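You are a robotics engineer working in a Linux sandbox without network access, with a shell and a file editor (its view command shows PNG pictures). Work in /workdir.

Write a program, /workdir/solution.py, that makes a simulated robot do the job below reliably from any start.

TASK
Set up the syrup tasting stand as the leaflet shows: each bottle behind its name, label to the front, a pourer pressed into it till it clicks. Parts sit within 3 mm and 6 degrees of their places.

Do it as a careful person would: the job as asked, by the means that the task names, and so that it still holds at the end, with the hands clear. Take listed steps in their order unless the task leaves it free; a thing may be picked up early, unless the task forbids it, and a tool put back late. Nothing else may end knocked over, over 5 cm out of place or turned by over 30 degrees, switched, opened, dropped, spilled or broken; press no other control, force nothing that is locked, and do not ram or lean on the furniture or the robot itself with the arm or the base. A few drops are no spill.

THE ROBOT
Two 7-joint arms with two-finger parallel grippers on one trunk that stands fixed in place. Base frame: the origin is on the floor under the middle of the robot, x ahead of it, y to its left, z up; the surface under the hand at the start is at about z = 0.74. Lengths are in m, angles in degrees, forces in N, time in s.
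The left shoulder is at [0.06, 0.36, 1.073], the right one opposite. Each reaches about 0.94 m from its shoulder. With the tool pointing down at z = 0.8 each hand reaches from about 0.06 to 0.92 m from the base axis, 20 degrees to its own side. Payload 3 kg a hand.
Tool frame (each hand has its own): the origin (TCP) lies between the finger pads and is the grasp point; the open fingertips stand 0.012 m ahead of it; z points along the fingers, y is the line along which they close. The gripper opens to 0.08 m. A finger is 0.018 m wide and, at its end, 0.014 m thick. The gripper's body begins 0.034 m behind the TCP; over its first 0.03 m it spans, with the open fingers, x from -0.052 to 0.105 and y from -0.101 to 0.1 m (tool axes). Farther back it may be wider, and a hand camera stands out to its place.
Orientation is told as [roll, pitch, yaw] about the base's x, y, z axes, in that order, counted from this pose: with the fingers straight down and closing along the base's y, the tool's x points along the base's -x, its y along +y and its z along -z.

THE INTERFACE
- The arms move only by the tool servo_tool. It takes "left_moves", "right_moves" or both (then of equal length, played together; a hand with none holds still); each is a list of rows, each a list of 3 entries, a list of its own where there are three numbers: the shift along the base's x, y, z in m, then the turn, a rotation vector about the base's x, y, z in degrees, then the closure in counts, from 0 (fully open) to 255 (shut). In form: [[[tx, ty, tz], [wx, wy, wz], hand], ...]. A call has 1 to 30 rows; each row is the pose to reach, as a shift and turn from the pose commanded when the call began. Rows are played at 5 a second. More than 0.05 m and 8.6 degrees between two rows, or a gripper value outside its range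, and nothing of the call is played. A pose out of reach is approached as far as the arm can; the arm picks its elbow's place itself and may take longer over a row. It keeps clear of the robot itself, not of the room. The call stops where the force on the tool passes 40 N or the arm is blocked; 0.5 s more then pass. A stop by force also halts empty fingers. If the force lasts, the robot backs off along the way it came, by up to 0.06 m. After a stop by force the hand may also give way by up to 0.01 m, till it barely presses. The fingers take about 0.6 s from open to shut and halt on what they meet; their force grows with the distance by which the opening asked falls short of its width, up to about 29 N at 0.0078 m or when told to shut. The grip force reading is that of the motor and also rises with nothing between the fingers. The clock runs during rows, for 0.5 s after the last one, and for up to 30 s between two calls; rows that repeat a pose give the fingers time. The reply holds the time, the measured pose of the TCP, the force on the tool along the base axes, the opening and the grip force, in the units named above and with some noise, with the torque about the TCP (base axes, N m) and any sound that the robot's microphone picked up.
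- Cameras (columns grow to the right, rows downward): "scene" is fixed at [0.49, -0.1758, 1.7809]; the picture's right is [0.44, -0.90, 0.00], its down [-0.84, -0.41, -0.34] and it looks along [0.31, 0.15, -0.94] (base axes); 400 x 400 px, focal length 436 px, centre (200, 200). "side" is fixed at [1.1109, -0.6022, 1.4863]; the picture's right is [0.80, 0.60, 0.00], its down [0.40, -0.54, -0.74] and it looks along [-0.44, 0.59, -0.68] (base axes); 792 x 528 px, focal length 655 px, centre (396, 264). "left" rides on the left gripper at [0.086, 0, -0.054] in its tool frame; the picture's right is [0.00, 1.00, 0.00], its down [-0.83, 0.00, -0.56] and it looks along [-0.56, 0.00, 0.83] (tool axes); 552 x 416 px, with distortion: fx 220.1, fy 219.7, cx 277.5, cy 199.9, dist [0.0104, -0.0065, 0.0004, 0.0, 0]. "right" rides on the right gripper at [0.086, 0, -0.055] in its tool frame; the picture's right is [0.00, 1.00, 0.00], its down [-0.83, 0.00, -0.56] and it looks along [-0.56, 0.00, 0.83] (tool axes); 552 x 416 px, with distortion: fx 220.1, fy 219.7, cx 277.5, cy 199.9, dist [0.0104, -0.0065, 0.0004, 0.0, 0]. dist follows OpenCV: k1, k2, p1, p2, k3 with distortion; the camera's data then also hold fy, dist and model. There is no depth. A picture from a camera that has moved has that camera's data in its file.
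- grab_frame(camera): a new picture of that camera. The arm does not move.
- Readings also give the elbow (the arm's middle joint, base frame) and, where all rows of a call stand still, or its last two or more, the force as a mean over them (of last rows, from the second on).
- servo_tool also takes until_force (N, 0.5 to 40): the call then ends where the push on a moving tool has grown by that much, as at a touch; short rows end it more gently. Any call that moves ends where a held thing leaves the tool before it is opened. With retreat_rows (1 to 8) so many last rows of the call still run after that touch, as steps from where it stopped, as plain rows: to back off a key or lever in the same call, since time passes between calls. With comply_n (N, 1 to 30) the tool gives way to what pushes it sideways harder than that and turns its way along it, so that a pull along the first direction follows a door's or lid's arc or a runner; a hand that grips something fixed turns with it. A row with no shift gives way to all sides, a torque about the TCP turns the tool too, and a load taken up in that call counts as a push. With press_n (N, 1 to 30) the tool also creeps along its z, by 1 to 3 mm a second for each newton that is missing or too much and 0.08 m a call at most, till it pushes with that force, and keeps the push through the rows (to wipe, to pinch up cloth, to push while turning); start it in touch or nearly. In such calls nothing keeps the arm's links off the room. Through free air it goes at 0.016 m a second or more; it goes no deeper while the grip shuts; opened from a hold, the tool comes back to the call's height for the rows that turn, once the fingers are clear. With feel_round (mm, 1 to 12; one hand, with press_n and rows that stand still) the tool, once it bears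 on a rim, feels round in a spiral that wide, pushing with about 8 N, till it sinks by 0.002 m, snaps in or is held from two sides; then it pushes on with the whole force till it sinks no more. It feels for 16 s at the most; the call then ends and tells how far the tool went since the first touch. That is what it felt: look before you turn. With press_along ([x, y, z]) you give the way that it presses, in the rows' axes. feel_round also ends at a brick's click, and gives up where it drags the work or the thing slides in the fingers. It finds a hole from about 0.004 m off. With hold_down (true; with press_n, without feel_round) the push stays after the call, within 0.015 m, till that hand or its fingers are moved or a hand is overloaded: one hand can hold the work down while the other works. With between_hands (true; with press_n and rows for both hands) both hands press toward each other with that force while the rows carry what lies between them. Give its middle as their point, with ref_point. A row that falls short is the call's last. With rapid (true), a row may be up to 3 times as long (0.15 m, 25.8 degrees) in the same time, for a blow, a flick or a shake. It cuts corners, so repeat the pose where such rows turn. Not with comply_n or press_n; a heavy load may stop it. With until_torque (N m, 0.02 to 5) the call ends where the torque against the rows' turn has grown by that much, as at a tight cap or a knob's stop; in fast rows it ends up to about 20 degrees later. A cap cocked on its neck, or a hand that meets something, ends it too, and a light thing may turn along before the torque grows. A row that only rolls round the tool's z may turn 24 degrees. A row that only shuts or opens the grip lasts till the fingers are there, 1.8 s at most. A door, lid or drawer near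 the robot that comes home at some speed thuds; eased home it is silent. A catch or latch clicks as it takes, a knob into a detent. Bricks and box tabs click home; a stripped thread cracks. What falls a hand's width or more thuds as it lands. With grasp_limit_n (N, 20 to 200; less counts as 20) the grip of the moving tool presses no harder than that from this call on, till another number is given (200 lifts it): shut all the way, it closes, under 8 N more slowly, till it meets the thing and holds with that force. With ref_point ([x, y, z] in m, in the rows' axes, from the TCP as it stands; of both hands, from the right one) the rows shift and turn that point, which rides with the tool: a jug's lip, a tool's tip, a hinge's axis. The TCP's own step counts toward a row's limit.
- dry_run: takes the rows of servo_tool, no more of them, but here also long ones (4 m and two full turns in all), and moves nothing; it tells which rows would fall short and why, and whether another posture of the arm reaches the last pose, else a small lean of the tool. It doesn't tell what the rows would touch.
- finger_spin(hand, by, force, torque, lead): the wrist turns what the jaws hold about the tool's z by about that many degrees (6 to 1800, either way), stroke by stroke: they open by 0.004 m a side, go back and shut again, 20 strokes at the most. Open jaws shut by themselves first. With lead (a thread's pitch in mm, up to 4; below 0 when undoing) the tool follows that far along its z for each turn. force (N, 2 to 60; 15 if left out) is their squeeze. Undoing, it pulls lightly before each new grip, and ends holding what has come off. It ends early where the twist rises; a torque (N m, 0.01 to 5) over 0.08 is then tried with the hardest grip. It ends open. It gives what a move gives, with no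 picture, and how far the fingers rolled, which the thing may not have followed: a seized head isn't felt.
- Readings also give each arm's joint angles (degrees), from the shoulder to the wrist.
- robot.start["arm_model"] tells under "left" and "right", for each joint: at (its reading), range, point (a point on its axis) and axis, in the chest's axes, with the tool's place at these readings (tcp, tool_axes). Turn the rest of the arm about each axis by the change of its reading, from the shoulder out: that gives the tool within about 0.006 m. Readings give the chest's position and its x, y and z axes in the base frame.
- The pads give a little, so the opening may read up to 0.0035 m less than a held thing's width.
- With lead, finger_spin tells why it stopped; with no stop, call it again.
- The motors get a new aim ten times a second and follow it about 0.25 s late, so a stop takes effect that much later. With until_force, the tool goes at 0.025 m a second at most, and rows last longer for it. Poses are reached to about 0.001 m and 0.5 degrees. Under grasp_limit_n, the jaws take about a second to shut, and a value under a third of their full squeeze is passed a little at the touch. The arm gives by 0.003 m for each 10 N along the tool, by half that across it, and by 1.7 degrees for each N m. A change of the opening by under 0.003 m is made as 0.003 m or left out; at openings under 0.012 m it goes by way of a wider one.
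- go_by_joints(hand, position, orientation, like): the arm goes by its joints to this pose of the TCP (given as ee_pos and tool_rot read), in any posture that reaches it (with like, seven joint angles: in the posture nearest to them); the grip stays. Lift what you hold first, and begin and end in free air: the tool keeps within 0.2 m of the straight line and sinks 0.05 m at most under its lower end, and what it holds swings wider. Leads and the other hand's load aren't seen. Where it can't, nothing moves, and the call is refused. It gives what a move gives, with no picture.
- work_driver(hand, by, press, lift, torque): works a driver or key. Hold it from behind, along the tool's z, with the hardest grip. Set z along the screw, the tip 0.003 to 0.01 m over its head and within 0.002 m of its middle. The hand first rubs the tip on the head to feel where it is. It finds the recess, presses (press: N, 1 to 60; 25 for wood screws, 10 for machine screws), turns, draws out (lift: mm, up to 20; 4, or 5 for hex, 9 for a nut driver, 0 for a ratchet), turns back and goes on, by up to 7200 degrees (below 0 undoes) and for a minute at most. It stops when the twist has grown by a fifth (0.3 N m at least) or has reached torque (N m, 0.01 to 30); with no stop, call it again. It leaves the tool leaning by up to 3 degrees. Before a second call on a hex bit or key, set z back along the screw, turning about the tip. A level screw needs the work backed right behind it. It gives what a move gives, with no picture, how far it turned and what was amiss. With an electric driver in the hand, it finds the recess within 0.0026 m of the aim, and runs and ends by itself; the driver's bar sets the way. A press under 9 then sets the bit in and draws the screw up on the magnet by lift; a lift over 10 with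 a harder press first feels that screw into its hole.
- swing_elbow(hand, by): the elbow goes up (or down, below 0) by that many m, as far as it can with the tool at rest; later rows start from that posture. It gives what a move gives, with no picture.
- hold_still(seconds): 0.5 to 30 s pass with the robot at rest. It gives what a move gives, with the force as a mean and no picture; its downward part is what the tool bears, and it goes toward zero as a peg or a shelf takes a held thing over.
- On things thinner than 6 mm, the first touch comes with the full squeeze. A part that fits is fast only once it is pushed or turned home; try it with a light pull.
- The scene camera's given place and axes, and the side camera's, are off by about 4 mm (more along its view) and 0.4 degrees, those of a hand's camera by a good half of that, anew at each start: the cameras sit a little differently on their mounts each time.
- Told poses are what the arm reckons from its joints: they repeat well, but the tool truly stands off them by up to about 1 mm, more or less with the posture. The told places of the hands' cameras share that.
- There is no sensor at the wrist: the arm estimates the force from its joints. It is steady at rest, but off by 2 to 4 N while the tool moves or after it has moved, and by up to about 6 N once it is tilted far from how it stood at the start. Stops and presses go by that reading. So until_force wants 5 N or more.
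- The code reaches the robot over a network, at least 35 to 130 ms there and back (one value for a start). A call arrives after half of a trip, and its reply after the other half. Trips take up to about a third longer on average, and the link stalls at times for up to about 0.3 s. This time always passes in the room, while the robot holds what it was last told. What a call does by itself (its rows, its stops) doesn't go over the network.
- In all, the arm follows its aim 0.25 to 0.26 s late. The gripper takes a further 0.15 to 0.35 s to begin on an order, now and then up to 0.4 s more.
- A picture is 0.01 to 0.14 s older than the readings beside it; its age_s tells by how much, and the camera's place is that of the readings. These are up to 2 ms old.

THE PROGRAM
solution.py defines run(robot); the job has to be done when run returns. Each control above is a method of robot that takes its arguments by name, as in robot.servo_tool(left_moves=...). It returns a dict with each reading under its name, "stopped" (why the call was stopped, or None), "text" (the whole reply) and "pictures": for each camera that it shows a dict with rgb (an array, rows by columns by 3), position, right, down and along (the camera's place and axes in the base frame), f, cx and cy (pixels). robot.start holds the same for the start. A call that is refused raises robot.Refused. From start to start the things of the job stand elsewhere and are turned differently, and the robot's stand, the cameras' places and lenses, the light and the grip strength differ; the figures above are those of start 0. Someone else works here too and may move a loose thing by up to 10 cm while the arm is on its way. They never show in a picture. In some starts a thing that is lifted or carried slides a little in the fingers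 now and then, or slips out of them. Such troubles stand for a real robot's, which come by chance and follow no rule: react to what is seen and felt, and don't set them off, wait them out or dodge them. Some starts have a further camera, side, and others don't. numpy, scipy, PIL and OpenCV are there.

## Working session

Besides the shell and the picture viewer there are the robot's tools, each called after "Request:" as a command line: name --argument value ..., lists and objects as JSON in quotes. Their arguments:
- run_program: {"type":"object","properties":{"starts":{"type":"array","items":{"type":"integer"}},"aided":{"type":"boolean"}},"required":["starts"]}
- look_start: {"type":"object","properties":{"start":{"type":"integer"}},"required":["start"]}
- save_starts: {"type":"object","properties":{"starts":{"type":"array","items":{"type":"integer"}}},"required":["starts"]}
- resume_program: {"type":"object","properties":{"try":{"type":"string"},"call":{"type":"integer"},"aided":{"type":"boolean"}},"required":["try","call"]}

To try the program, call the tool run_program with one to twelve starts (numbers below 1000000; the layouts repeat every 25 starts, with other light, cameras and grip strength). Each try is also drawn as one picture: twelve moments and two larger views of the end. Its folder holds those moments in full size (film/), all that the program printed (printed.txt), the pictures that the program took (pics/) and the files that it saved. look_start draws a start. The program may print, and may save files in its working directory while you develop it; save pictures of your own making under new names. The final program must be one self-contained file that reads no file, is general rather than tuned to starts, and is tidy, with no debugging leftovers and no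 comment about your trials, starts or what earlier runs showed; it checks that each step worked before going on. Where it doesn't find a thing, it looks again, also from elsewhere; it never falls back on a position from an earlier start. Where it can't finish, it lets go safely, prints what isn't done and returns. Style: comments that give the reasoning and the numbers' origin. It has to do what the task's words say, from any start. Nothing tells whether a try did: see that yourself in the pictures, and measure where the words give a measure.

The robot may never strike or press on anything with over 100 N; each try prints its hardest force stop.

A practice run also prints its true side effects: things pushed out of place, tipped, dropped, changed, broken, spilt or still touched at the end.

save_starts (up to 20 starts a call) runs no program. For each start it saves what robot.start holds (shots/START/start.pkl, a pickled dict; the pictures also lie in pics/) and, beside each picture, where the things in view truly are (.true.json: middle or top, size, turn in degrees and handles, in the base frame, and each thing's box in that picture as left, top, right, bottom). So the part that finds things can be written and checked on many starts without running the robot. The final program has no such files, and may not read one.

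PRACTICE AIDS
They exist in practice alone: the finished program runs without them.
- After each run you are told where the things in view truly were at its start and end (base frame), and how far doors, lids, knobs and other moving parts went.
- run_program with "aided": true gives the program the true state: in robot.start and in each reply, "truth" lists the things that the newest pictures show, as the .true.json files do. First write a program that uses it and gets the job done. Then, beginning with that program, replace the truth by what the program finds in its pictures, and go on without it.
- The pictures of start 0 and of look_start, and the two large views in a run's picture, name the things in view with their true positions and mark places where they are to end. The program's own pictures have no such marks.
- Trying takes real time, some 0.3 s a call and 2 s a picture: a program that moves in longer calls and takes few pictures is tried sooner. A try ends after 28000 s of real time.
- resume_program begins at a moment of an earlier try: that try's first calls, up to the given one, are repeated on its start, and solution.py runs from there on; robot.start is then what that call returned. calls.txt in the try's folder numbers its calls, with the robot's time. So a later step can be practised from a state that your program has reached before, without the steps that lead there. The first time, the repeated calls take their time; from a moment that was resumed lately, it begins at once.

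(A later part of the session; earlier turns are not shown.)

```bash
cd /workdir; cat dev/tail.py; cat dev/st.py dev/rv.py; awk 'length>120{print FILENAME": "FNR": "length}' src/*.py; python3 dev/check.py 022
```

```text
# ======== development logging (not part of the final program)
import pickle as _pk, time as _time, traceback as _tb, functools as _ft
np.set_printoptions(precision=1, suppress=True, linewidth=220)
_LOG = open('log.txt', 'w'); _S = dict(n=0, depth=0, clock=0, truth={}, calls=0, job=None)
def L(*a): print(f"[{_S['calls']:4d} {_S['clock']:6.1f}]", '  ' * _S['depth'], *a, file=_LOG, flush=True)
def _p(pose): return f'({pose[0,3]:.1f},{pose[1,3]:.1f},{pose[2,3]:.1f} y{yaw_of(pose):.1f} l{lean_of(pose):.1f})'
def _t(pose): return _p(pose @ TOOL_DOWN)
def _name(a):
    if isinstance(a, Part): return a.name
    if isinstance(a, Seat): return a.name
    if isinstance(a, Grasp): return f'G{_t(a.hold)}w{a.width}'
    if isinstance(a, Move): return f'{a.hand.name} {a.part.name} {_name(a.grasp)} turn {a.turn} cost {a.cost:.1f}'
    if isinstance(a, tuple) and len(a) == 2 and isinstance(a[0], Move): return f'{_name(a[0])} at {_p(a[0].seat.pose())} taker {_name(a[1])}'
    if isinstance(a, tuple) and len(a) == 4 and isinstance(a[0], Part): return ' '.join(map(_name, a))
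    if isinstance(a, np.ndarray) and a.ndim == 1 and len(a) <= 4: return str(a)
    if isinstance(a, np.ndarray) and a.shape == (4, 4): return _t(a) if a[2, 2] < 0 else _p(a)
    if isinstance(a, (bool, int, float, str, np.floating, np.bool_)) or a is None: return str(a)
    return '.'
def _wrap(cls, name):
    if not hasattr(cls, name): return
    f = getattr(cls, name)
    def g(self, *a, **k):
        L(name, *map(_name, a)); _S['depth'] += 1; t = _time.process_time()
        try:
            r = f(self, *a, **k)
            if r is not None and _name(r) != '.' or _time.process_time() - t > 3: L('=', _name(r), f'{_time.process_time()-t:.1f}s')
            return r
        except Setback as e:
            L('!', e); raise
        finally: _S['depth'] -= 1
    setattr(cls, name, g)
for _n in [n for n in vars(Job) if not n.startswith('_') and n not in ('travel', 'step', 'lookers', 'look_from', 'sweep')]: _wrap(Job, _n)
for _n in ('find', 'votes'): _wrap(Scene, _n)
for _n in ('base_way', 'put_away', 'make_room', 'detour', 'meeting', 'lay_aside', 'stroke'): _wrap(Planner, _n)
_KEY = {'base': 'stand base', 'drip grid': 'drip grid', 'pourer': 'syrup pourer', 'post': 'sign post', 'sign': 'tasting sign'}
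def _true(part):
    key = _KEY.get(part.name, part.name.split()[0] + ' taster' if 'bottle' in part.name else part.name)
    T = [t for t in _S['truth'] if key in t['name']]
    if not T: return ''
    c = part.shape.boxes.corners().reshape(-1, 3); mid = apply(part.pose, [0, 0, (c[:, 2].max() + c[:, 2].min()) / 2])
    t = min(T, key=lambda t: norm(1000 * np.array(t['centre']) - mid))
    return f"{mid - 1000 * np.array(t['centre'])} l{lean_of(part.pose):.0f} {wrap(yaw_of(part.pose) - t['yaw']):.1f} t{t.get('tilt', 0)}"
def _draw(v, parts):
    im = cv2.resize(np.clip(v.rgb[..., ::-1] * 200, 0, 255).astype(np.uint8), None, fx=2, fy=2, interpolation=cv2.INTER_CUBIC)
    parts = [p for p in parts if p.known]
    for p in parts:
        pts, g, off, cl = v.edges(p, together(o.boxes.grown(1) for o in parts if o is not p), 2)
        for uv, o, c in zip(v.pixels(pts), off, cl):
            col = (0, 255, 0) if abs(o) < 1 and c > .3 else (0, 0, 255) if c > .3 else (255, 128, 0)
            cv2.circle(im, tuple(int(round(x * 16)) for x in (uv + .5) * 2 - .5), 12, col, -1, cv2.LINE_AA, 4)
    return np.ascontiguousarray(im[::-1, ::-1])
def _state():
    job = _S['job']; P = job.scene.parts; H = P + [h.jaws for h in job.hands]
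    seats = [s for st in job.planner.steps for s in st]
    return dict(parts=[(p.name, p.local, H.index(p.holder) if p.holder else None, p.lost, seats.index(p.seat) if p.seat in seats else None) for p in P],
                hands=[(h.local, h.jaws.local, h.opening, P.index(h.load) if h.load else None, h.camera.correction, h.camera.information) for h in job.hands],
                unread=[P.index(b) for b in job.scene.unread if b in P], edge=job.scene.front_edge)
_fit = fit
def fit(views, parts, loose, *a, **k):
    before = {p: p.pose for p in loose}
    r = _fit(views, parts, loose, *a, **k)
    if parts[0].name != 'pads':
        def one(p):
            d = inverse(before[p]) @ p.pose; n, s = np.array([r[q] for q in r if q.within(p)] or [(0, 0)]).T
            q = _S['job'].hands[0].load or _S['job'].hands[1].load if p.name == 'jaws' else p
            return f'{p.name} d{d[:3,3]}{rotation_vector(d)} n{n.sum():.0f} s{n @ s / max(1, n.sum()):.2f} E{_true(q)}' if n.sum() else ''
        L(f'fit {len(views)}v #{getattr(views[-1], "n", "")}:', *[f"\n{' ' * 22}{s}" if len(loose) > 1 else s for s in map(one, loose) if s])
    return r
_look = Hand.look
def _look2(self):
    v = _look(self); v.n = _S['n'] = _S['n'] + 1
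    pic = _S['last']['pictures'][self.name]
    _pk.dump(dict(pictures={self.name: pic}, truth=_S['truth'], state=_state(), white=self.camera.white), open(f'v{v.n:03d}.pkl', 'wb'))
    L(f'look #{v.n} {self.name} {_t(self.pose)} open {self.opening:.1f}')
    return v
Hand.look = _look2
class _Robot:
    def __init__(self, r): self._r = r; self.start = r.start; self.Refused = r.Refused
    def __getattr__(self, n):
        f = getattr(self._r, n)
        def g(**k):
            r = f(**k); _S['calls'] += 1; _S['last'] = r; _S['clock'] = r.get('clock', _S['clock'])
            if n == 'grab_frame': _S['truth'] = r.get('truth') or []
            elif n not in ('dry_run', 'hold_still'):
                h = k.get('hand') or ('left' if 'left_moves' in k else 'right'); rows = k.get(h + '_moves', [])
                L(f"> {n[:5]} {h[0]} {len(rows)}r", {a: b for a, b in k.items() if 'moves' not in a and a != 'hand'} or '', 1000 * np.array(r[h + '_ee_pos']), np.array(r[h + '_tool_rot']),
                  'F', np.array(r[h + '_force']), f"w{1000 * r[h + '_grip_width']:.1f}", 'q', np.round(r[h + '_joint angles']).astype(int), r['stopped'] or '',
                  *[l for l in r['text'].splitlines() if l.startswith('heard')])
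                if 'press_n' in k or n == 'swing_elbow' and not _S.get('swung'): _S['swung'] = _S.get('swung') or n == 'swing_elbow'; L('TEXT', ' | '.join(l for l in r['text'].splitlines() if not l.startswith(('left_', 'right_', 'chest', 'clock'))))
            return r
        return g
_init = Job.__init__
def _init2(self, robot): _init(self, robot); _S['job'] = self
Job.__init__ = _init2
_run = run
def run(robot):
    try: _run(_Robot(robot))
    except Exception: L(_tb.format_exc()); print(_tb.format_exc()[-600:])
    L('end'); _pk.dump(_state(), open('end.pkl', 'wb'))
_RES = None; _DROP = dict(seed=0, p={}, most=9, stop=None, collect=False)
_play = Hand.play
def _play2(self, poses, **k):
    if self.load and self.load.name in _DROP.get('armed', {}) and not k:
        pts = np.array([self.aim, *poses])[:, :3, 3]; way = np.cumsum(norm(np.diff(pts, axis=0))); left = _DROP['armed'][self.load.name]
        if way[-1] < left: _DROP['armed'][self.load.name] -= way[-1]
        else:
            del _DROP['armed'][self.load.name]; i = max(0, int((way < left).sum()) - 2); poses = (poses + poses[-1:] * 5)[i - min(i, 16):i + 5] if i <= 16 else None
            wide = int(255 * (1 - min(80, self.opening + 7) / 80))
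            if poses:
                rows = [[((q - self.aim)[:3, 3] / 1000).tolist(), rotation_vector(q @ inverse(self.aim)).tolist(), 255 if j < i else wide] for j, q in enumerate(poses)]
                L('DROP', self.load.name); self._read(self.robot.servo_tool(**{f'{self.name}_moves': rows})); start = self.aim; self.aim = self.pose
                self._read(self.robot.servo_tool(**{f'{self.name}_moves': [[[0, 0, 0], [0, 0, 0], 255]]})); self._slipped(poses[max(0, len(poses) - 4)])
            return False
    return _play(self, poses, **k)
Hand.play = _play2
_take = Job.take
def _take2(self, hand, part, grasp):
    _DROP.setdefault('rng', np.random.default_rng(_DROP['seed'])); r = _DROP['rng']; _DROP['armed'] = {}; key = part.name.split()[-1]
    astray = part in self.scene.astray(); goal = _take(self, hand, part, grasp); n = _DROP.setdefault('n', collections.Counter())
    if not astray and r.random() < _DROP['p'].get(key, 0) and n[part] < _DROP.get('each', 1):
        n[part] += 1; far = norm((part.pose - self.scene.base.pose)[:2, 3]) + 150
        _DROP['armed'][part.name] = _DROP.get('at') or (r.uniform(25, 130) if r.random() < .55 else r.uniform(70, far))
    return goal
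Job.take = _take2
_step = Job.step
def _step2(self):
    if _DROP['stop'] and sum(p.seat is not None for p in self.scene.kit) >= _DROP['stop'] and not self.scene.astray(): return False
    if _DROP['collect'] and (lost := [p for p in self.scene.kit if p.lost]):
        V = []
        for _ in range(2): self.find_near(lost[0], V); lost[0].lost = True
        self.review(); return False
    return _step(self)
Job.step = _step2
def _init3(self, robot):
    if _RES:
        robot.start = {**_RES['start'], **robot.hold_still(seconds=0.5)}
    _init2(self, robot)
    if _RES:
        pool = list(self.scene.parts); P = []; A = lambda x: None if x is None else np.array(x)
        for n, *_ in _RES['parts']: P.append(next(q for q in pool if q.name == n)); pool.remove(P[-1])
        seats = [s for x in self.planner.steps for s in x]; H = P + [h.jaws for h in self.hands]
        for p, (n, l, h, lost, seat) in zip(P, _RES['parts']):
            p.local, p.holder, p.lost, p.seat = A(l), None if h is None else H[h], lost, None if seat is None else seats[seat]
            if seat is not None or p.nominal is None: p.nominal = p.local
        for h, (l, j, o, ld, c, i), w in zip(self.hands, _RES['hands'], _RES['white']):
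            h.camera.correction, h.camera.information, h.camera.white = A(c), A(i), np.float32(w); h.jaws.local = A(j); h.load = None if ld is None else P[ld]
            if h.load: h.asked = 0; h.grasp = Grasp(np.eye(4), 0, 0, stiff=False)
        self.scene.unread = {P[k] for k in _RES['unread']}; self.scene.front_edge = _RES['edge']
        if self.scene.bottles[0].seat: self.base_spot = self.scene.base.pose
Job.__init__ = _init3
"""st.py RUN FROM TO : the story of a run in few lines"""
import sys,re
f,a,b=sys.argv[1],int(sys.argv[2]),int(sys.argv[3]);n=0;prev='';extra=sys.argv[4] if len(sys.argv)>4 else 'XXXX'
for l in open(f'/workdir/runs/{f}/log.txt'):
    m=re.match(r'\[ *(\d+) +[\d.]+\] *(.*)',l)
    if not m: continue
    n,t=int(m[1]),re.sub(r' +',' ',m[2]).replace('[ ','[').replace(' ]',']').replace('-0. ','0 ').replace('0. ','0 ')
    t=re.sub(r'(\d)\.\d(?=[,) \]])',r'\1',t) if not t.startswith('= [') else t
    t=re.sub(r' q \[[^\]]*\]','',t)
    if a<=n<=b and t!=prev and (re.match(r'DROP|!|read|rescue|hand_over|fill|drag|inspect|review|slide_base|centre|= \[|'+extra,t) or 'left the tool' in t):
        print(n,t[:150]);prev=t
"""restore a logged view: job, view = restore('011_start5', 28)"""
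import sys;sys.path.insert(0,'/workdir/dev')
from pt import *
import geo,types
def newjob(s=5): return Job(types.SimpleNamespace(start=geo.start(s)))
def setstate(job,st):
    pool=list(job.scene.parts);P=[]
    for n,*_ in st['parts']:
        p=[q for q in pool if q.name==n][0];pool.remove(p);P.append(p)
    H=P+[h.jaws for h in job.hands];seats=[s for x in job.planner.steps for s in x]
    for p,(n,l,h,lost,seat) in zip(P,st['parts']): p.nominal=l if h is not None and (seat is not None or h>=len(P)) or p.nominal is None else p.nominal;p.local,p.holder,p.lost,p.seat=l,None if h is None else H[h],lost,None if seat is None else seats[seat]
    for h,(l,j,o,ld,c,i) in zip(job.hands,st['hands']): h.aim=h.local=l;h.jaws.local=j;h.opening=o;h.load=None if ld is None else P[ld];h.camera.correction=c;h.camera.information=i
    job.scene.unread={P[k] for k in st['unread']};job.scene.front_edge=st['edge']
_W={}
def white(run,name):
    if (run,name) not in _W:
        o=pickle.load(open(f'/workdir/runs/{run}/v{1 if name=="left" else 6:03d}.pkl','rb'));c=Camera(1,1);View(o['pictures'][name],c);_W[run,name]=c.white
    return _W[run,name]
def restore(run,n,job=None):
    o=pickle.load(open(f'/workdir/runs/{run}/v{n:03d}.pkl','rb'));job=job or newjob();setstate(job,o['state'])
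    name,pic=list(o['pictures'].items())[0];hand=[h for h in job.hands if h.name==name][0];hand.camera.white=o['white'] if 'white' in o else white(run,name)
    v=View(pic,hand.camera);v.hide((finger_boxes(hand.opening)+BODY_EDGE).grown(1.5).at(hand.pose));v.truth=o['truth'];v.pic=pic;v.hand=hand
    return job,v
if __name__=='__main__':
    out,cols,scale=sys.argv[1],int(sys.argv[2]),float(sys.argv[3]);ims=[]
    for a in sys.argv[4:]:
        if not a.isdigit(): run=a;continue
        job,v=restore(run,int(a));ims.append(draw(v,job.scene.parts,2))
    sheet(ims,out,cols,scale/2)
src/60_plan.py: 319: 123
022_start31 post[-0.7 -1.6  0.5]y0t0 post[-0.4  1.2  0.5]y0t0 grid[0.4 0.5 0. ]y0t0 sign[-1.6 -0.  -1. ]y0t0 bottles [0.4 1.  0.  1. ]
022_start33 post[-0.2 -1.5  0.5]y0t0 post[-0.1 -0.4  0.5]y0t0 grid[0.2 0.5 0. ]y0t0 sign[-0.1  0.  -1. ]y0t0 bottles [0.1 1.  0.  0. ]
022_start43 post[-0.8  0.1  0.5]y0t0 post[0.3 0.9 0.5]y0t0 grid[0.5 0.5 0. ]y0t0 sign[-0.7  0.  -1. ]y0t0 bottles [0.8 0.9 0.  0. ]
022_start44 post[-0.1  0.5  0.5]y0t0 post[-0.1  0.6  0.5]y0t0 grid[-0.8  0.5  0. ]y0t0 sign[-0.1  1.  -1. ]y0t0 bottles [0.9 0.1 0.  0. ]
022_start52 post[-0.8 -0.9  0.5]y0t0 post[ 0.3 -0.1  0.5]y0t0 grid[0.5 1.5 0. ]y0t0 sign[-0.7  0.  -1. ]y0t0 bottles [0.3 1.  0.  0. ]
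022_start56 post[0.3 0.3 0.5]y0t0 post[-0.7 -0.3  0.5]y0t0 grid[0.2 0.8 0. ]y0t0 sign[-0.2 -0.  -1. ]y0t0 bottles [0.6 0.5 0.  0. ]
022_start59 post[ 0.2 -0.8  0.5]y0t0 post[ 0.3 -0.1  0.5]y0t0 grid[-0.5 -0.5  0. ]y0t0 sign[-0.7  0.  -1. ]y0t0 bottles [0.8 0.9 0.  0. ]
022_start75 post[ 0.1 -0.4  0.5]y1t0 post[0.1 1.5 0.5]y1t0 grid[-0.2  0.5  0. ]y0t0 sign[ 0.1  0.  -1. ]y0t0 bottles [0.9 1.  0.  1. ]
022_start78 post[0.1 0.6 0.5]y0t0 post[ 1.2 -1.5  0.5]y0t0 grid[0.8 0.5 0. ]y0t0 sign[ 0.1  0.  -1. ]y0t0 bottles [0.9 1.  0.  1. ]
022_start83 post[ 0.1 -0.4  0.5]y0t0 post[-0.9  1.4  0.5]y0t0 grid[-0.3  1.5  0. ]y0t0 sign[ 1.1  0.  -1. ]y0t0 bottles [0.1 1.  0.  0. ]
022_start85 post[-0.3 -0.1  0.5]y1t0 post[-0.2  0.2  0.5]y0t0 grid[ 0.5 -0.5  0. ]y0t0 sign[ 0.7  0.  -1. ]y0t0 bottles [0.8 1.1 0.  0. ]
```

```bash
cd /workdir; grep -n "" runs/022_start37/log.txt | grep -iE "setback|slip|fill|hand_over|drag|refit|seated" | tail -60 | cut -c1-220
```

```text
115:[  22   41.1]    fill right drip grid G(30.0,0.0,22.4 y180.0 l14.9)w30.5 turn 0 cost 6.7
238:[  47  105.8]    fill right drip grid G(0.0,0.0,20.0 y180.0 l0.0)w29.4 turn 0 cost 0.0
366:[  70  165.1]    fill right grape bottle G(0.0,0.0,69.0 y180.0 l0.0)w38.5 turn 0 cost 0.0
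426:[  87  210.1]    fill left mint bottle G(0.0,0.0,69.0 y0.0 l0.0)w38.5 turn 0 cost 0.0
486:[ 103  242.9]    fill left rose bottle G(0.0,0.0,69.0 y0.0 l0.0)w38.5 turn 0 cost 0.0
545:[ 117  272.6]    fill left lemon bottle G(0.0,0.0,69.0 y0.0 l0.0)w38.5 turn 0 cost 0.4
640:[ 133  302.1]    fill left caramel bottle G(0.0,0.0,69.0 y0.0 l0.0)w38.5 turn 0 cost 1.2
741:[ 159  351.8]    fill right caramel bottle G(0.0,0.0,69.0 y180.0 l10.0)w38.5 turn 0 cost 0.7
891:[ 185  420.6]    fill right pourer G(0.0,0.0,41.5 y90.0 l0.0)w6 turn 0 cost 0.4
985:[ 207  466.1]    fill right pourer G(0.0,0.0,41.5 y-90.0 l0.0)w6 turn 0 cost 0.1
1079:[ 231  509.9]    fill right pourer G(0.0,0.0,41.5 y90.0 l0.0)w6 turn 0 cost 0.1
1173:[ 253  552.2]    fill right pourer G(0.0,0.0,41.5 y90.0 l0.0)w6 turn 0 cost 0.0
1220:[ 265  571.7]        ! the pourer slipped out of the fingers
1221:[ 265  571.7]      ! the pourer slipped out of the fingers
1222:[ 265  571.7]    ! the pourer slipped out of the fingers
1359:[ 278  611.3]    drag pourer right (752.2,-233.4,777.3 y139.5 l21.5) [19.2 16.1  0. ]
1577:[ 308  714.4]    drag pourer right (752.9,-228.8,772.9 y145.7 l16.5) [-25.   0.   0.]
1709:[ 326  770.3]    drag pourer right (766.3,-207.8,771.1 y-81.2 l5.7) [50.  0.  0.]
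1908:[ 345  832.4]    drag pourer right (770.8,-205.1,769.5 y-79.0 l5.9) [50.  0.  0.]
2037:[ 362  891.3]    fill right pourer G(0.0,0.0,41.5 y-90.0 l0.0)w6 turn 0 cost 0.7
2295:[ 386  967.3]    drag pourer right (793.3,-202.9,768.8 y-71.6 l4.2) [38.3 32.1  0. ]
2386:[ 400 1016.4]    hand_over right pourer G(-1.8,2.0,18.0 y-47.4 l90.0)w20.5 turn 0 cost 10.6 at (642.2,278.0,870.9 y110.1 l53.6) taker G(0.0,0.0,42.9 y-90.0 l10.0)w6
2455:[ 423 1076.4]      fill left pourer G(0.0,-0.2,43.3 y-90.0 l9.7)w5.4 turn 0 cost 0.2
2660:[ 453 1139.4]    fill right pourer G(0.0,0.0,41.5 y90.0 l0.0)w6 turn 0 cost 0.0
2705:[ 465 1164.8]        ! the pourer slipped out of the fingers
2706:[ 465 1164.8]      ! the pourer slipped out of the fingers
2707:[ 465 1164.8]    ! the pourer slipped out of the fingers
```

```bash
cd /workdir; sed -n '2386,2560p' runs/022_start37/log.txt | cut -c1-200 | sed 's/ q \[[^]]*\]//' | grep -vE "make_way" | head -120
```

```text
[ 400 1016.4]    hand_over right pourer G(-1.8,2.0,18.0 y-47.4 l90.0)w20.5 turn 0 cost 10.6 at (642.2,278.0,870.9 y110.1 l53.6) taker G(0.0,0.0,42.9 y-90.0 l10.0)w6
[ 400 1016.4]      pick_up right pourer G(-1.8,2.0,18.0 y-47.4 l90.0)w20.5 turn 0 cost 10.6
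[ 400 1016.4]        take right pourer G(-1.8,2.0,18.0 y-47.4 l90.0)w20.5
[ 401 1032.1]          > servo r 22r  [ 814.  -191.   933.5] [-0.2  0.2 45.2] F [ 1.9 -0.5  0.2] w79.5 
[ 402 1033.9]          > servo r 6r  [ 813.  -193.7  927.1] [ 0.   0.4 12.8] F [-0.1 -1.5  1.3] w79.5 
[ 403 1035.3]          > servo r 4r  [ 812.4 -193.8  867.6] [ 0.   0.4 12.9] F [1.  0.5 0.1] w79.5 
[ 404 1035.3]          look #81 right (812.3,-193.5,867.5 y12.9 l0.4) open 79.5
[ 404 1035.3]          fit 1v #81: 
                      base d[0.3 0.  0. ][-0.   0.   0.1] n222 s0.53 E[ 0.3 -0.1  0.7] l0 0.5 t0 
                      post block d[-0.8 -0.3  0. ][-0.  -0.  -0.4] n221 s0.61 E[-0.   0.6  0. ] l0 0.2 t0 
                      sign rest d[-0.4  0.   0. ][ 0.  -0.   0.1] n9 s0.67 E 
                      pourer d[-0.3 -0.3 -0.4][-1.4  1.5 -0. ] n112 s0.65 E[-0.6  2.1  0.5] l90 -39.5 t90
[ 404 1035.3]          fit 1v #81: pourer d[ 0.   0.  -0.3][-0.3  0.3 -0. ] n110 s0.65 E[-0.5  1.6  0.5] l90 -41.1 t90
[ 404 1035.3]          fit 1v #81: pourer d[-0.5 -0.4 -0.4][-1.8  2.  -0. ] n112 s0.62 E[-0.6  2.2  0.5] l90 -38.9 t90
[ 404 1035.3]          fit 1v #81: pourer d[-4.8 -4.4 -5.8][-1.8  1.9 -0. ] n112 s0.62 E[-0.6  2.2  0.5] l90 -38.9 t90
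[ 404 1035.3]          fit 1v #81: pourer d[5.1 4.8 5. ][ 3.  -3.2  0. ] n110 s0.63 E[-0.9  0.2  0.5] l90 -45.9 t90
[ 404 1035.3]          fit 1v #81: pourer d[-5.6 -5.2  2. ][-3.9  4.2 -0. ] n110 s0.33 E[-4.2  2.6  0.5] l90 -35.9 t90
[ 404 1035.3]          fit 1v #81: pourer d[ 4.8  4.4 -6.3][ 2.9 -3.2  0. ] n110 s0.63 E[-0.9  0.2  0.5] l90 -45.9 t90
[ 404 1035.3]          fit 1v #81: pourer d[ 0.   0.  -0.3][-0.3  0.3 -0. ] n110 s0.65 E[-0.5  1.6  0.5] l90 -41.1 t90
[ 405 1037.3]          > servo r 4r  [ 813.4 -194.5  800.3] [ 0.   0.4 13.4] F [ 0.3 -1.8 -1.2] w79.5 
[ 406 1037.3]          look #82 right (813.2,-194.3,800.4 y13.4 l0.5) open 79.5
[ 406 1037.3]          fit 1v #82: 
                      base d[ 0.3 -0.3 -0. ][-0.   0.   0.2] n109 s0.74 E[-0.  -0.   0.7] l0 0.6 t0 
                      post block d[-0.9 -0.5  0. ][ 0.   0.  -0.4] n120 s0.82 E[-0.2  0.7  0. ] l0 0.1 t0 
                      pourer d[-0.2 -0.2 -0.4][ 0.4 -0.5  0. ] n101 s0.64 E[-0.9  1.   0.5] l90 -41.7 t90
[ 406 1037.3]          fit 1v #82: pourer d[-0.3 -0.3 -0.4][ 0.2 -0.2  0. ] n101 s0.62 E[-1.   1.1  0.5] l90 -41.4 t90
[ 406 1037.3]          fit 1v #82: pourer d[-0.2 -0.2 -0.4][ 0.5 -0.5  0. ] n101 s0.65 E[-0.9  1.   0.5] l90 -41.8 t90
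[ 406 1037.3]          fit 1v #82: pourer d[-1.9 -1.8 -3.2][-2.4  2.6 -0. ] n101 s0.24 E[2.2 6.5 0.5] l90 -37.5 t90
[ 406 1037.3]          fit 1v #82: pourer d[5.2 4.8 1.4][ 3.4 -3.7  0. ] n103 s0.37 E[-4.8  0.6  0.5] l90 -46.2 t90
[ 406 1037.3]          fit 1v #82: pourer d[-1.1 -1.   1.2][ 0.9 -1.   0. ] n102 s0.31 E[-4.8  5.4  0.5] l90 -42.4 t90
[ 406 1037.3]          fit 1v #82: pourer d[ 3.8  3.4 -6.3][ 0.4 -0.5  0. ] n101 s0.65 E[-0.9  1.   0.5] l90 -41.7 t90
[ 406 1037.3]          fit 1v #82: pourer d[-0.3 -0.3 -0.4][ 0.2 -0.2  0. ] n101 s0.62 E[-1.   1.1  0.5] l90 -41.4 t90
[ 407 1039.2]          > servo r 1r  [ 813.3 -194.5  800.4] [ 0.   0.4 13.4] F [ 0.2 -1.7 -1. ] w41.4 
[ 408 1040.4]          > servo r 3r {'until_force': 7.0} [ 812.2 -194.7  801.1] [ 0.   0.4 13.4] F [ 0.7 -0.9 -1.4] w41.4 
[ 409 1043.4]          > servo r 12r {'until_force': 7.0} [ 812.  -194.6  754.1] [ 0.   0.4 13.4] F [ 1.5 -0.5  0.7] w41.4 
[ 410 1045.2]          > servo r 1r  [ 812.  -194.6  754.1] [ 0.   0.4 13.4] F [ 1.6 -0.5  0.7] w22.2 
[ 410 1045.2]          = (812.1,-194.4,800.8 y13.2 l0.4) 0.9s
[ 411 1047.4]        > servo r 8r  [ 812.  -194.4  796.9] [ 0.   0.4 13.4] F [ 2.  -0.7 -1.5] w22.2 
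[ 412 1050.2]      > servo r 9r  [797.6 -41.3 957.5] [ -1.  -25.1  33.1] F [ 0.2 -1.1 -2.1] w22.2 
[ 413 1053.2]      > servo r 12r  [646.8 289.4 884.1] [ -5.2 -36.5  68. ] F [ 2.5 -1.6 -0.9] w22.2 
[ 413 1053.2]      take left pourer G(0.0,0.0,42.9 y-90.0 l10.0)w6
[ 414 1057.1]        > servo l 16r  [678.7 349.4 923.5] [-50.4  38.9  -2.8] F [ 0.  -0.5 -0.5] w80.0 
[ 415 1057.1]        look #83 left (679.0,349.7,923.4 y16.1 l60.3) open 80.0
[ 415 1057.1]        fit 1v #83: jaws d[-0.5 -0.2  2. ][ 0.5 -1.2  0.1] n80 s0.49 E[-3.   1.8 -0.8] l52 -14.1 t54
[ 415 1057.1]        fit 1v #83: jaws d[-0.5 -0.2  2. ][ 0.5 -1.2  0.1] n80 s0.49 E[-3.   1.8 -0.8] l52 -14.1 t54
[ 415 1057.1]        fit 1v #83: jaws d[ 0.8 -0.8 -2.8][-0.1 -1.2  0.3] n75 s0.52 E[-2.8  0.3 -3. ] l52 -14.0 t54
[ 415 1057.1]        fit 1v #83: jaws d[ 2.1 -1.2 -7.8][-0.2 -1.1  0.3] n75 s0.52 E[-2.8 -1.2 -4.9] l52 -13.9 t54
[ 415 1057.1]        fit 1v #83: jaws d[ 1.3 -0.5 -3.4][-1.4 -1.8  0.4] n78 s0.15 E[ -2.3  -0.7 -16.2] l52 -13.4 t54
[ 415 1057.1]        fit 1v #83: jaws d[ 0.4 -0.3 -1.5][-1.  -0.9  0.3] n77 s0.01 E[ -1.5   0.1 -25.3] l53 -13.5 t54
[ 415 1057.1]        fit 1v #83: 
                      jaws d[ 0.  -0.   0.1][0.2 1.8 0.1] n77 s0.48 E[-2.9  1.9 -1.3] l54 -23.0 t54 
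                      pourer d[-0.4  0.3 -0.1][ 1.2  1.3 -8.8] n77 s0.48 E[-2.9  1.9 -1.3] l54 -23.0 t54
[ 415 1057.1]        fit 1v #83: 
                      base d[ 0.5  1.1 -0. ][-0.  -0.   0.1] n90 s0.94 E[ 1.4 -0.2  0.7] l0 0.5 t0 
                      sign rest d[-0.5  1.4 -0. ][ 0.  0. -0.] n109 s0.89 E[ 2.   0.5 -0. ] l0 -0.4 t0
[ 416 1059.3]        > servo l 1r  [678.6 349.5 923.6] [-50.4  38.9  -2.8] F [ 0.1 -0.5 -0.4] w15.8 
[ 417 1061.0]        > servo l 5r {'until_force': 7.0} [680.7 349.7 921.6] [-53.4  32.1  -9.9] F [-0.7 -0.4 -0.4] w15.8 
[ 418 1064.2]        > servo l 13r {'until_force': 7.0} [655.9 310.2 894.8] [-53.3  32.1  -9.9] F [0.9 0.4 0.4] w16.2 
[ 419 1065.8]        > servo l 1r  [656.2 309.6 895.3] [-53.3  32.   -9.9] F [3.1 0.8 1.5] w5.4 
[ 419 1065.8]        = (680.1,349.7,921.7 y6.6 l60.0) 0.6s
[ 419 1065.8]      release right pourer 42
[ 420 1067.0]        > servo r 1r  [646.8 289.9 884.3] [ -5.3 -36.4  68.1] F [ 1.4 -1.  -0.9] w42.4 
[ 421 1068.8]        > servo r 6r  [632.4 265.8 920.8] [ -5.3 -36.4  68.1] F [ 2.8 -1.6 -2.5] w42.4 
[ 422 1074.6]      > servo r 22r  [ 533.1 -540.8 1047.8] [-0.2 -0.7  1.7] F [ 0.9 -1.6 -0.5] w42.4 
[ 423 1076.4]      > servo r 2r  [ 529.9 -560.4 1050.2] [-0.1 -0.1  0. ] F [1.1 0.2 0. ] w42.4 
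[ 423 1076.4]      fill left pourer G(0.0,-0.2,43.3 y-90.0 l9.7)w5.4 turn 0 cost 0.2
[ 423 1076.4]        pick_up left pourer G(0.0,-0.2,43.3 y-90.0 l9.7)w5.4 turn 0 cost 0.2
[ 423 1076.4]        insert left a pourer in the grape bottle 0
[ 424 1081.6]          > servo l 22r  [656.5  32.7 937.3] [-12.3   9.7 -93.2] F [ 1.6  0.7 -1. ] w5.4 
[ 425 1084.0]          > servo l 9r  [656.2 -63.2 952.5] [   0.2    0.5 -126.5] F [ 0.9 -0.6 -0.8] w5.4 
[ 426 1086.7]          > servo l 10r  [711.5 -90.7 916.7] [   0.3    9.8 -176.6] F [ 0.1 -0.4  0.2] w5.4 
[ 426 1086.7]          measure left grape bottle
[ 427 1086.7]            look #84 left (712.0,-90.7,916.8 y-176.6 l9.8) open 5.4
[ 427 1086.7]            fit 1v #84: jaws d[-0.  0. -0.][-0. -0. -0.] n43 s0.28 E[ 3.2  0.3 -0.4] l0 -20.6 t18
[ 427 1086.7]            fit 1v #84: jaws d[ 0.   0.  -2.3][-0.   0.7 -0. ] n41 s0.39 E[3.4 0.3 1.9] l1 -20.6 t18
[ 427 1086.7]            fit 1v #84: jaws d[-0.   0.  -1.3][ 0.   0.8 -0. ] n43 s0.23 E[ 3.4  0.2 -6.1] l1 -20.6 t18
[ 427 1086.7]            fit 1v #84: jaws d[ 0.3  0.  -3.2][ 0.  -1.9 -0. ] n41 s0.22 E[  3.1   0.2 -11.2] l2 -20.6 t18
[ 427 1086.7]            fit 1v #84: jaws d[ 0.2 -0.  -4.6][ 0.  -1.2 -0. ] n47 s0.17 E[  3.2   0.2 -16.9] l1 -20.6 t18
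[ 427 1086.7]            fit 1v #84: jaws d[ 0.2 -0.   1.4][0.  0.3 0. ] n55 s0.11 E[  3.4   0.1 -29.8] l1 -20.6 t18
[ 427 1086.7]            fit 1v #84: 
                      jaws d[0.1 0.  0. ][-2.3  2.  -0. ] n47 s0.72 E[ 3.9 -0.2  1.9] l4 -10.1 t18 
                      pourer d[1.8 1.6 0. ][ 1.8 -2.5 10.5] n47 s0.72 E[ 3.9 -0.2  1.9] l4 -10.1 t18
[ 427 1086.7]            fit 1v #84: 
                      base d[ 0.8  1.9 -0. ][-0.   0.  -0.2] n938 s0.60 E[ 2.2 -0.4  0.7] l0 0.2 t0 
                      pourer block d[ 1.  -1.7  0. ][-0.   0.   0.2] n282 s0.71 E[ 0.3 -0.4  0. ] l0 -0.3 t0 
                      post block d[ 0.6  0.1 -0. ][ 0.  -0.  -0.6] n143 s0.68 E 
                      sign rest d[-0.   0.3  0. ][ 0.  -0.   0.6] n2 s1.00 E
[ 427 1086.7]            fit 1v #84: base d[ 0.9  1.4 -0. ][-0.   0.   0.1] n934 s0.64 E[ 1.7 -0.5  0.7] l0 0.5 t0
[ 427 1086.7]            fit 1v #84: base d[ 0.9  1.4 -0. ][-0.   0.   0.1] n934 s0.64 E[ 1.7 -0.5  0.7] l0 0.5 t0
[ 427 1086.7]            fit 1v #84: base d[ 3.2 -0.3  0. ][ 0.  -0.  -0.5] n955 s0.26 E[  0.6 -10.9   0.7] l0 -0.1 t0
[ 427 1086.7]            fit 1v #84: base d[-0.7 -0.3 -0. ][ 0.  -0.  -0.4] n914 s0.27 E[-0.6  9.   0.7] l0 -0.0 t0
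[ 427 1086.7]            fit 1v #84: base d[ 0.4 -4.   0. ][-0.  -0.   0.5] n959 s0.26 E[4.3 0.1 0.7] l0 0.9 t0
[ 427 1086.7]            fit 1v #84: base d[ 0.4  7.9 -0. ][-0.  -0.   0.5] n932 s0.41 E[ 0.1 -0.2  0.7] l0 0.9 t0
[ 427 1086.7]            fit 1v #84: 
                      base d[ 0.7  1.  -0. ][-0.   0.   0.1] n938 s0.65 E[ 1.3 -0.3  0.7] l0 0.5 t0 
                      drip grid d[ 0.8 -1.4  0. ][ 0.  -0.   0.1] n206 s0.87 E[-2.5 -0.2  1. ] l0 -179.5 t0 
                      lemon bottle d[0.5 0.8 0. ][ 0.  -0.   0.1] n53 s0.38 E[1.4 0.  0. ] l0 -0.5 t0 
                      rose bottle d[ 1.   1.2 -0. ][-0.   0.   0.1] n116 s0.65 E[ 1.2 -0.4 -0. ] l0 -0.5 t0 
                      mint bottle d[ 0.9  1.4 -0. ][-0.   0.   0.1] n133 s0.54 E[ 0.7 -0.2 -0. ] l0 -0.5 t0 
                      grape bottle d[ 1.   1.6 -0. ][-0.   0.   0.1] n100 s0.34 E[ 1.2 -0.2 -0. ] l0 -0.5 t0 
                      caramel bottle d[0.9 1.4 0. ][-0.   0.   0.1] n89 s0.47 E[ 1.3 -1.   0. ] l0 0.5 t0 
                      pourer d[0.5 0.7 0. ][ 0.  -0.   0.1] n17 s0.71 E[ 1.3 -0.1  0.6] l0 -0.5 t0 
                      pourer d[ 1.2  1.8 -0. ][-0.   0.   0.1] n78 s0.87 E[ 1.8 -0.6  0.5] l0 -0.5 t0 
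                      pourer d[ 1.3  1.8 -0. ][-0.   0.   0.1] n74 s0.91 E[ 2.1 -0.5  0.5] l0 -0.5 t0
[ 428 1091.1]          > servo l 7r {'until_force': 7.0} [712.2 -90.7 895.7] [ -2.5   7.  172.6] F [ 0.1 -0.8 -0.4] w5.4 
[ 429 1093.0]          > servo l 16r {'until_force': 7.0} [712.7 -91.1 892.6] [ -2.5   7.  172.6] F [-0.4 -0.7  0.8] w5.4 stopped in row 7 (left hand): the force
[ 430 1098.8]          > servo l 10r {'press_n': 12, 'press_along': [0, 0, -1], 'feel_round': 3} [708.2 -89.6 885. ] [ -2.6   6.6 172.6] F [ 0.6  0.2 -0.1] w5.4 
[ 430 1098.8]          TEXT left joints allow a turn about the tool's z of: [70.0, -280.0] | the left tool went since the first touch: [-0.0041, 0.0015, -0.0073] | stopped in row 10 (left hand): it sa
[ 431 1100.6]          > servo l 6r  [708.8 -89.5 913.5] [ -2.6   6.7 172.6] F [-0.6 -0.7 -0.9] w5.4 
[ 432 1101.9]          > servo l 3r  [715.7 -91.3 913.4] [ -2.3   7.1 172.6] F [ 1.   0.3 -0.9] w5.4 
[ 432 1101.9]          measure left grape bottle
[ 433 1101.9]            look #85 left (716.0,-91.1,913.4 y172.8 l7.5) open 5.4
[ 433 1101.9]            fit 1v #85: jaws d[ 0.  0. -0.][ 0.  0. -0.] n44 s0.73 E[ 3.5 -0.3  1.5] l0 -10.5 t15
[ 433 1101.9]            fit 1v #85: jaws d[-0.   0.  -0.1][-0.   0.7 -0. ] n45 s0.73 E[ 3.6 -0.3  1.6] l1 -10.6 t15
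[ 433 1101.9]            fit 1v #85: jaws d[ 0.   0.  -0.7][-0.   0.8  0. ] n44 s0.55 E[ 3.6 -0.1 -4.8] l1 -10.6 t15
[ 433 1101.9]            fit 1v #85: jaws d[ 0.2  0.  -6.9][-0.  -0.3  0. ] n44 s0.55 E[ 3.7 -0.1 -5.6] l0 -10.5 t15
[ 433 1101.9]            fit 1v #85: jaws d[ 0.2  0.  -9.3][ 0.  -4.5  0. ] n40 s0.57 E[  2.9   0.2 -10.2] l4 -10.4 t15
[ 433 1101.9]            fit 1v #85: jaws d[0.1 0.  7.7][-0.   1.5 -0. ] n60 s0.13 E[  4.    1.  -34.2] l2 -10.6 t15
[ 433 1101.9]            fit 1v #85: 
                      jaws d[ 0.2 -0.   0. ][-0.6  7.1 -0.1] n49 s0.76 E[ 4.9 -0.6  1.6] l7 -8.1 t15 
```

```bash
cd /workdir; cat dev/zoom.py; sed -n '2560,2600p' runs/022_start37/log.txt | cut -c1-200 | sed 's/ q \[[^]]*\]//' | grep -vE "make_way|base d|bottle d" | head -40
```

```text
"""zoom.py out half scale cols x,y,z RUN n n ... : crops round a world point; suffix 'o' on n draws the overlay"""
import sys;sys.path.insert(0,'/workdir/dev')
from rv import *
def zoom(v,at,half,size,parts=None,gain=200):
    at=np.array(at,float);c=v.pixels(at);r=half*v.focal[0]/((at-v.eye)@v.pose[:3,2]);k=size/(2*r)
    M=np.array([[-k,0,size/2+k*c[0]],[0,-k,size/2+k*c[1]]])
    im=cv2.warpAffine(np.clip(v.rgb[...,::-1]*gain,0,255).astype(np.uint8),M,(size,size),flags=cv2.INTER_CUBIC)
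    for p in parts or ():
        pts,g,off,cl=v.edges(p,together(o.boxes.grown(1) for o in v.all if o is not p and o.known),2)
        for uv,o,q in zip(v.pixels(pts),off,cl):
            cv2.circle(im,tuple(int(x*16) for x in M@(*uv,1)),20,(0,255,0) if abs(o)<1 and q>.3 else (0,0,255) if q>.3 else (255,128,0),-1,cv2.LINE_AA,4)
    return im
if __name__=='__main__':
    out,half,size,cols=sys.argv[1],*map(int,sys.argv[2:5]);ims=[]
    for a in sys.argv[5:]:
        if ',' in a: at=eval(a);continue
        if '_' in a: run=a;continue
        job,v=restore(run,int(a.rstrip('o')));v.all=job.scene.parts
        ims.append(zoom(v,at,half,size,[p for p in v.all if p.known] if a.endswith('o') else None))
    sheet(ims,out,cols,1)
[ 449 1129.2]      > servo l 6r  [ 669.3  -34.8 1028.5] [  -0.3   -0.2 -179.8] F [ 0.4 -2.1 -0.1] w79.8 
[ 450 1129.2]      look #86 left (669.8,-35.1,1028.0 y-179.8 l0.4) open 79.8
[ 450 1129.2]    fit 1v #86: 
                      pourer block d[ 1.  -1.9 -0. ][-0.   0.   0.2] n280 s0.74 E[ 0.1 -0.3 -0. ] l0 -0.3 t0 
                      post block d[ 0.7  0.4 -0. ][ 0.  -0.  -0.3] n124 s0.81 E
[ 450 1129.2]    fit 1v #86: 
                      drip grid d[ 0.4  1.5 -0. ][-0.  -0.  -0.2] n478 s1.00 E[ 1.2 -0.1  1. ] l0 -179.7 t0 
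                      pourer d[ 1.2  0.5 -0. ][ 0.   0.  -0.1] n60 s1.00 E[ 1.9 -1.2  0.6] l0 -0.7 t0 
                      pourer d[0.  0.5 0. ][-0.  -0.  -0.1] n58 s0.76 E[1.2 0.1 0.6] l0 -0.7 t0 
                      pourer d[0.6 0.4 0. ][-0.   0.  -0.1] n57 s0.58 E[ 1.5 -0.4  0.6] l0 -0.7 t0 
                      pourer d[-0.1 -0.1  0. ][ 0.  -0.  -0.1] n61 s0.84 E[ 1.3 -0.6  0.6] l0 -6.7 t0
[ 450 1129.2]    fit 1v #86: 
                      drip grid d[ 0.   0.  -0.6][ 1.  0. -0.] n479 s1.00 E[ 1.1 -0.1  0.4] l1 -179.8 t0 
                      pourer d[-0.7 -0.6 -1.4][-0.4 -0.3  2.8] n65 s1.00 E[ 1.5 -0.3 -0.9] l0 2.1 t0 
                      pourer d[-0.3 -0.5  0.7][-1.1  0.8 -0.5] n68 s0.81 E[ 1.2 -0.   1.2] l1 -1.2 t0 
                      pourer d[-0.3  0.1  0.6][-0.1  0.2  1.4] n76 s0.63 E[ 1.7 -0.2  1.2] l0 0.7 t0 
                      pourer d[-0.1 -0.8 -0.7][-0.7  0.3  1.4] n70 s0.89 E[ 0.9 -0.7 -0.1] l1 -5.3 t0
[ 450 1129.2]    votes lemon bottle .
[ 450 1129.2]      = [0. 0. 0. 0.] 0.0s
[ 450 1129.2]    votes rose bottle .
```

```bash
cd /workdir; python3 dev/zoom.py /tmp/z.png 50 400 3 022_start37 656,305,890 83 83o 711,-90,900 84 84o 85 85o; sed -n '2535,2560p' runs/022_start37/log.txt | cut -c1-200 | sed 's/ q \[[^]]*\]//' | grep -vE "make_way|base d|bottle d" | head -40
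```

```text
[ 434 1106.2]          > servo l 6r {'until_force': 7.0} [713.5 -91.  896.4] [ -3.1  -0.4 170.4] F [ 0.3 -0.8 -2. ] w5.4 
[ 435 1109.2]          > servo l 16r {'until_force': 7.0} [712.9 -90.6 882.6] [ -3.1  -0.5 170.4] F [ 1.1 -0.9 -0.9] w5.4 stopped in row 12 (left hand): the forc
[ 436 1111.8]          > servo l 10r {'press_n': 12, 'press_along': [0, 0, -1]} [713.2 -90.7 882.6] [ -2.7  -0.2 169.9] F [-2.9  1.3 12. ] w5.4 
[ 436 1111.8]          TEXT left joints allow a turn about the tool's z of: [60.0, -280.0]
[ 437 1112.9]          > servo l 2r  [713.1 -90.7 882.6] [ -2.8  -0.2 169.9] F [-0.9  1.   5.8] w5.4 
[ 438 1113.9]          > servo l 2r  [713.2 -90.6 882.5] [ -2.8  -0.2 169.9] F [-1.4  0.2  4.7] w5.4 
[ 439 1114.9]          > servo l 2r  [713.  -90.7 882.5] [ -2.8  -0.2 169.9] F [0.2 0.4 2.8] w5.4 
[ 439 1114.9]          = None 5.1s
[ 440 1117.5]        > servo l 10r {'press_n': 30, 'press_along': [0, 0, -1]} [715.7 -91.6 877.8] [ -2.5   0.1 169.9] F [ 1.2  0.3 29.8] w5.8  heard: snap
[ 440 1117.5]        TEXT left joints allow a turn about the tool's z of: [60.0, -280.0] | heard: snap
[ 441 1118.7]        > servo l 2r  [714.7 -91.7 877.6] [ -2.5   0.  169.9] F [ 1.6 -1.8 19. ] w5.8 
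[ 442 1119.7]        > servo l 2r  [714.3 -91.6 877.7] [ -2.6   0.2 169.9] F [ 1.8 -2.1 11.1] w5.8 
[ 443 1120.7]        > servo l 2r  [714.2 -91.4 877.6] [ -2.6   0.2 169.9] F [ 1.7 -2.2  6. ] w5.8 
[ 444 1121.7]        > servo l 2r  [714.2 -91.5 877.6] [ -2.7   0.1 169.9] F [ 1.6 -1.9  4.9] w5.8 
[ 445 1122.7]        > servo l 2r  [714.2 -91.4 877.6] [ -2.7   0.1 169.9] F [ 1.4 -1.6  3.8] w5.8 
[ 446 1123.8]        > servo l 2r  [714.1 -91.3 877.6] [ -2.7   0.1 169.9] F [ 1.4 -1.9  2.4] w5.8 
[ 446 1123.8]        release left pourer 17.4
[ 447 1125.0]          > servo l 1r  [713.2 -90.5 876.9] [ -3.   -0.3 169.9] F [-0.5  0.5  2.1] w17.6 
[ 448 1127.0]          > servo l 7r  [713.  -93.1 930.6] [ -3.   -0.3 169.9] F [ 0.5 -1.1 -1.1] w17.8 
[ 448 1127.0]        = None 5.1s
[ 448 1127.0]      = None 7.2s
[ 448 1127.0]    = None 11.4s
[ 448 1127.0]  find_lost .
[ 448 1127.0]  inspect
[ 448 1127.0]    look_at . [-0.7 -0.   0.7] .
```

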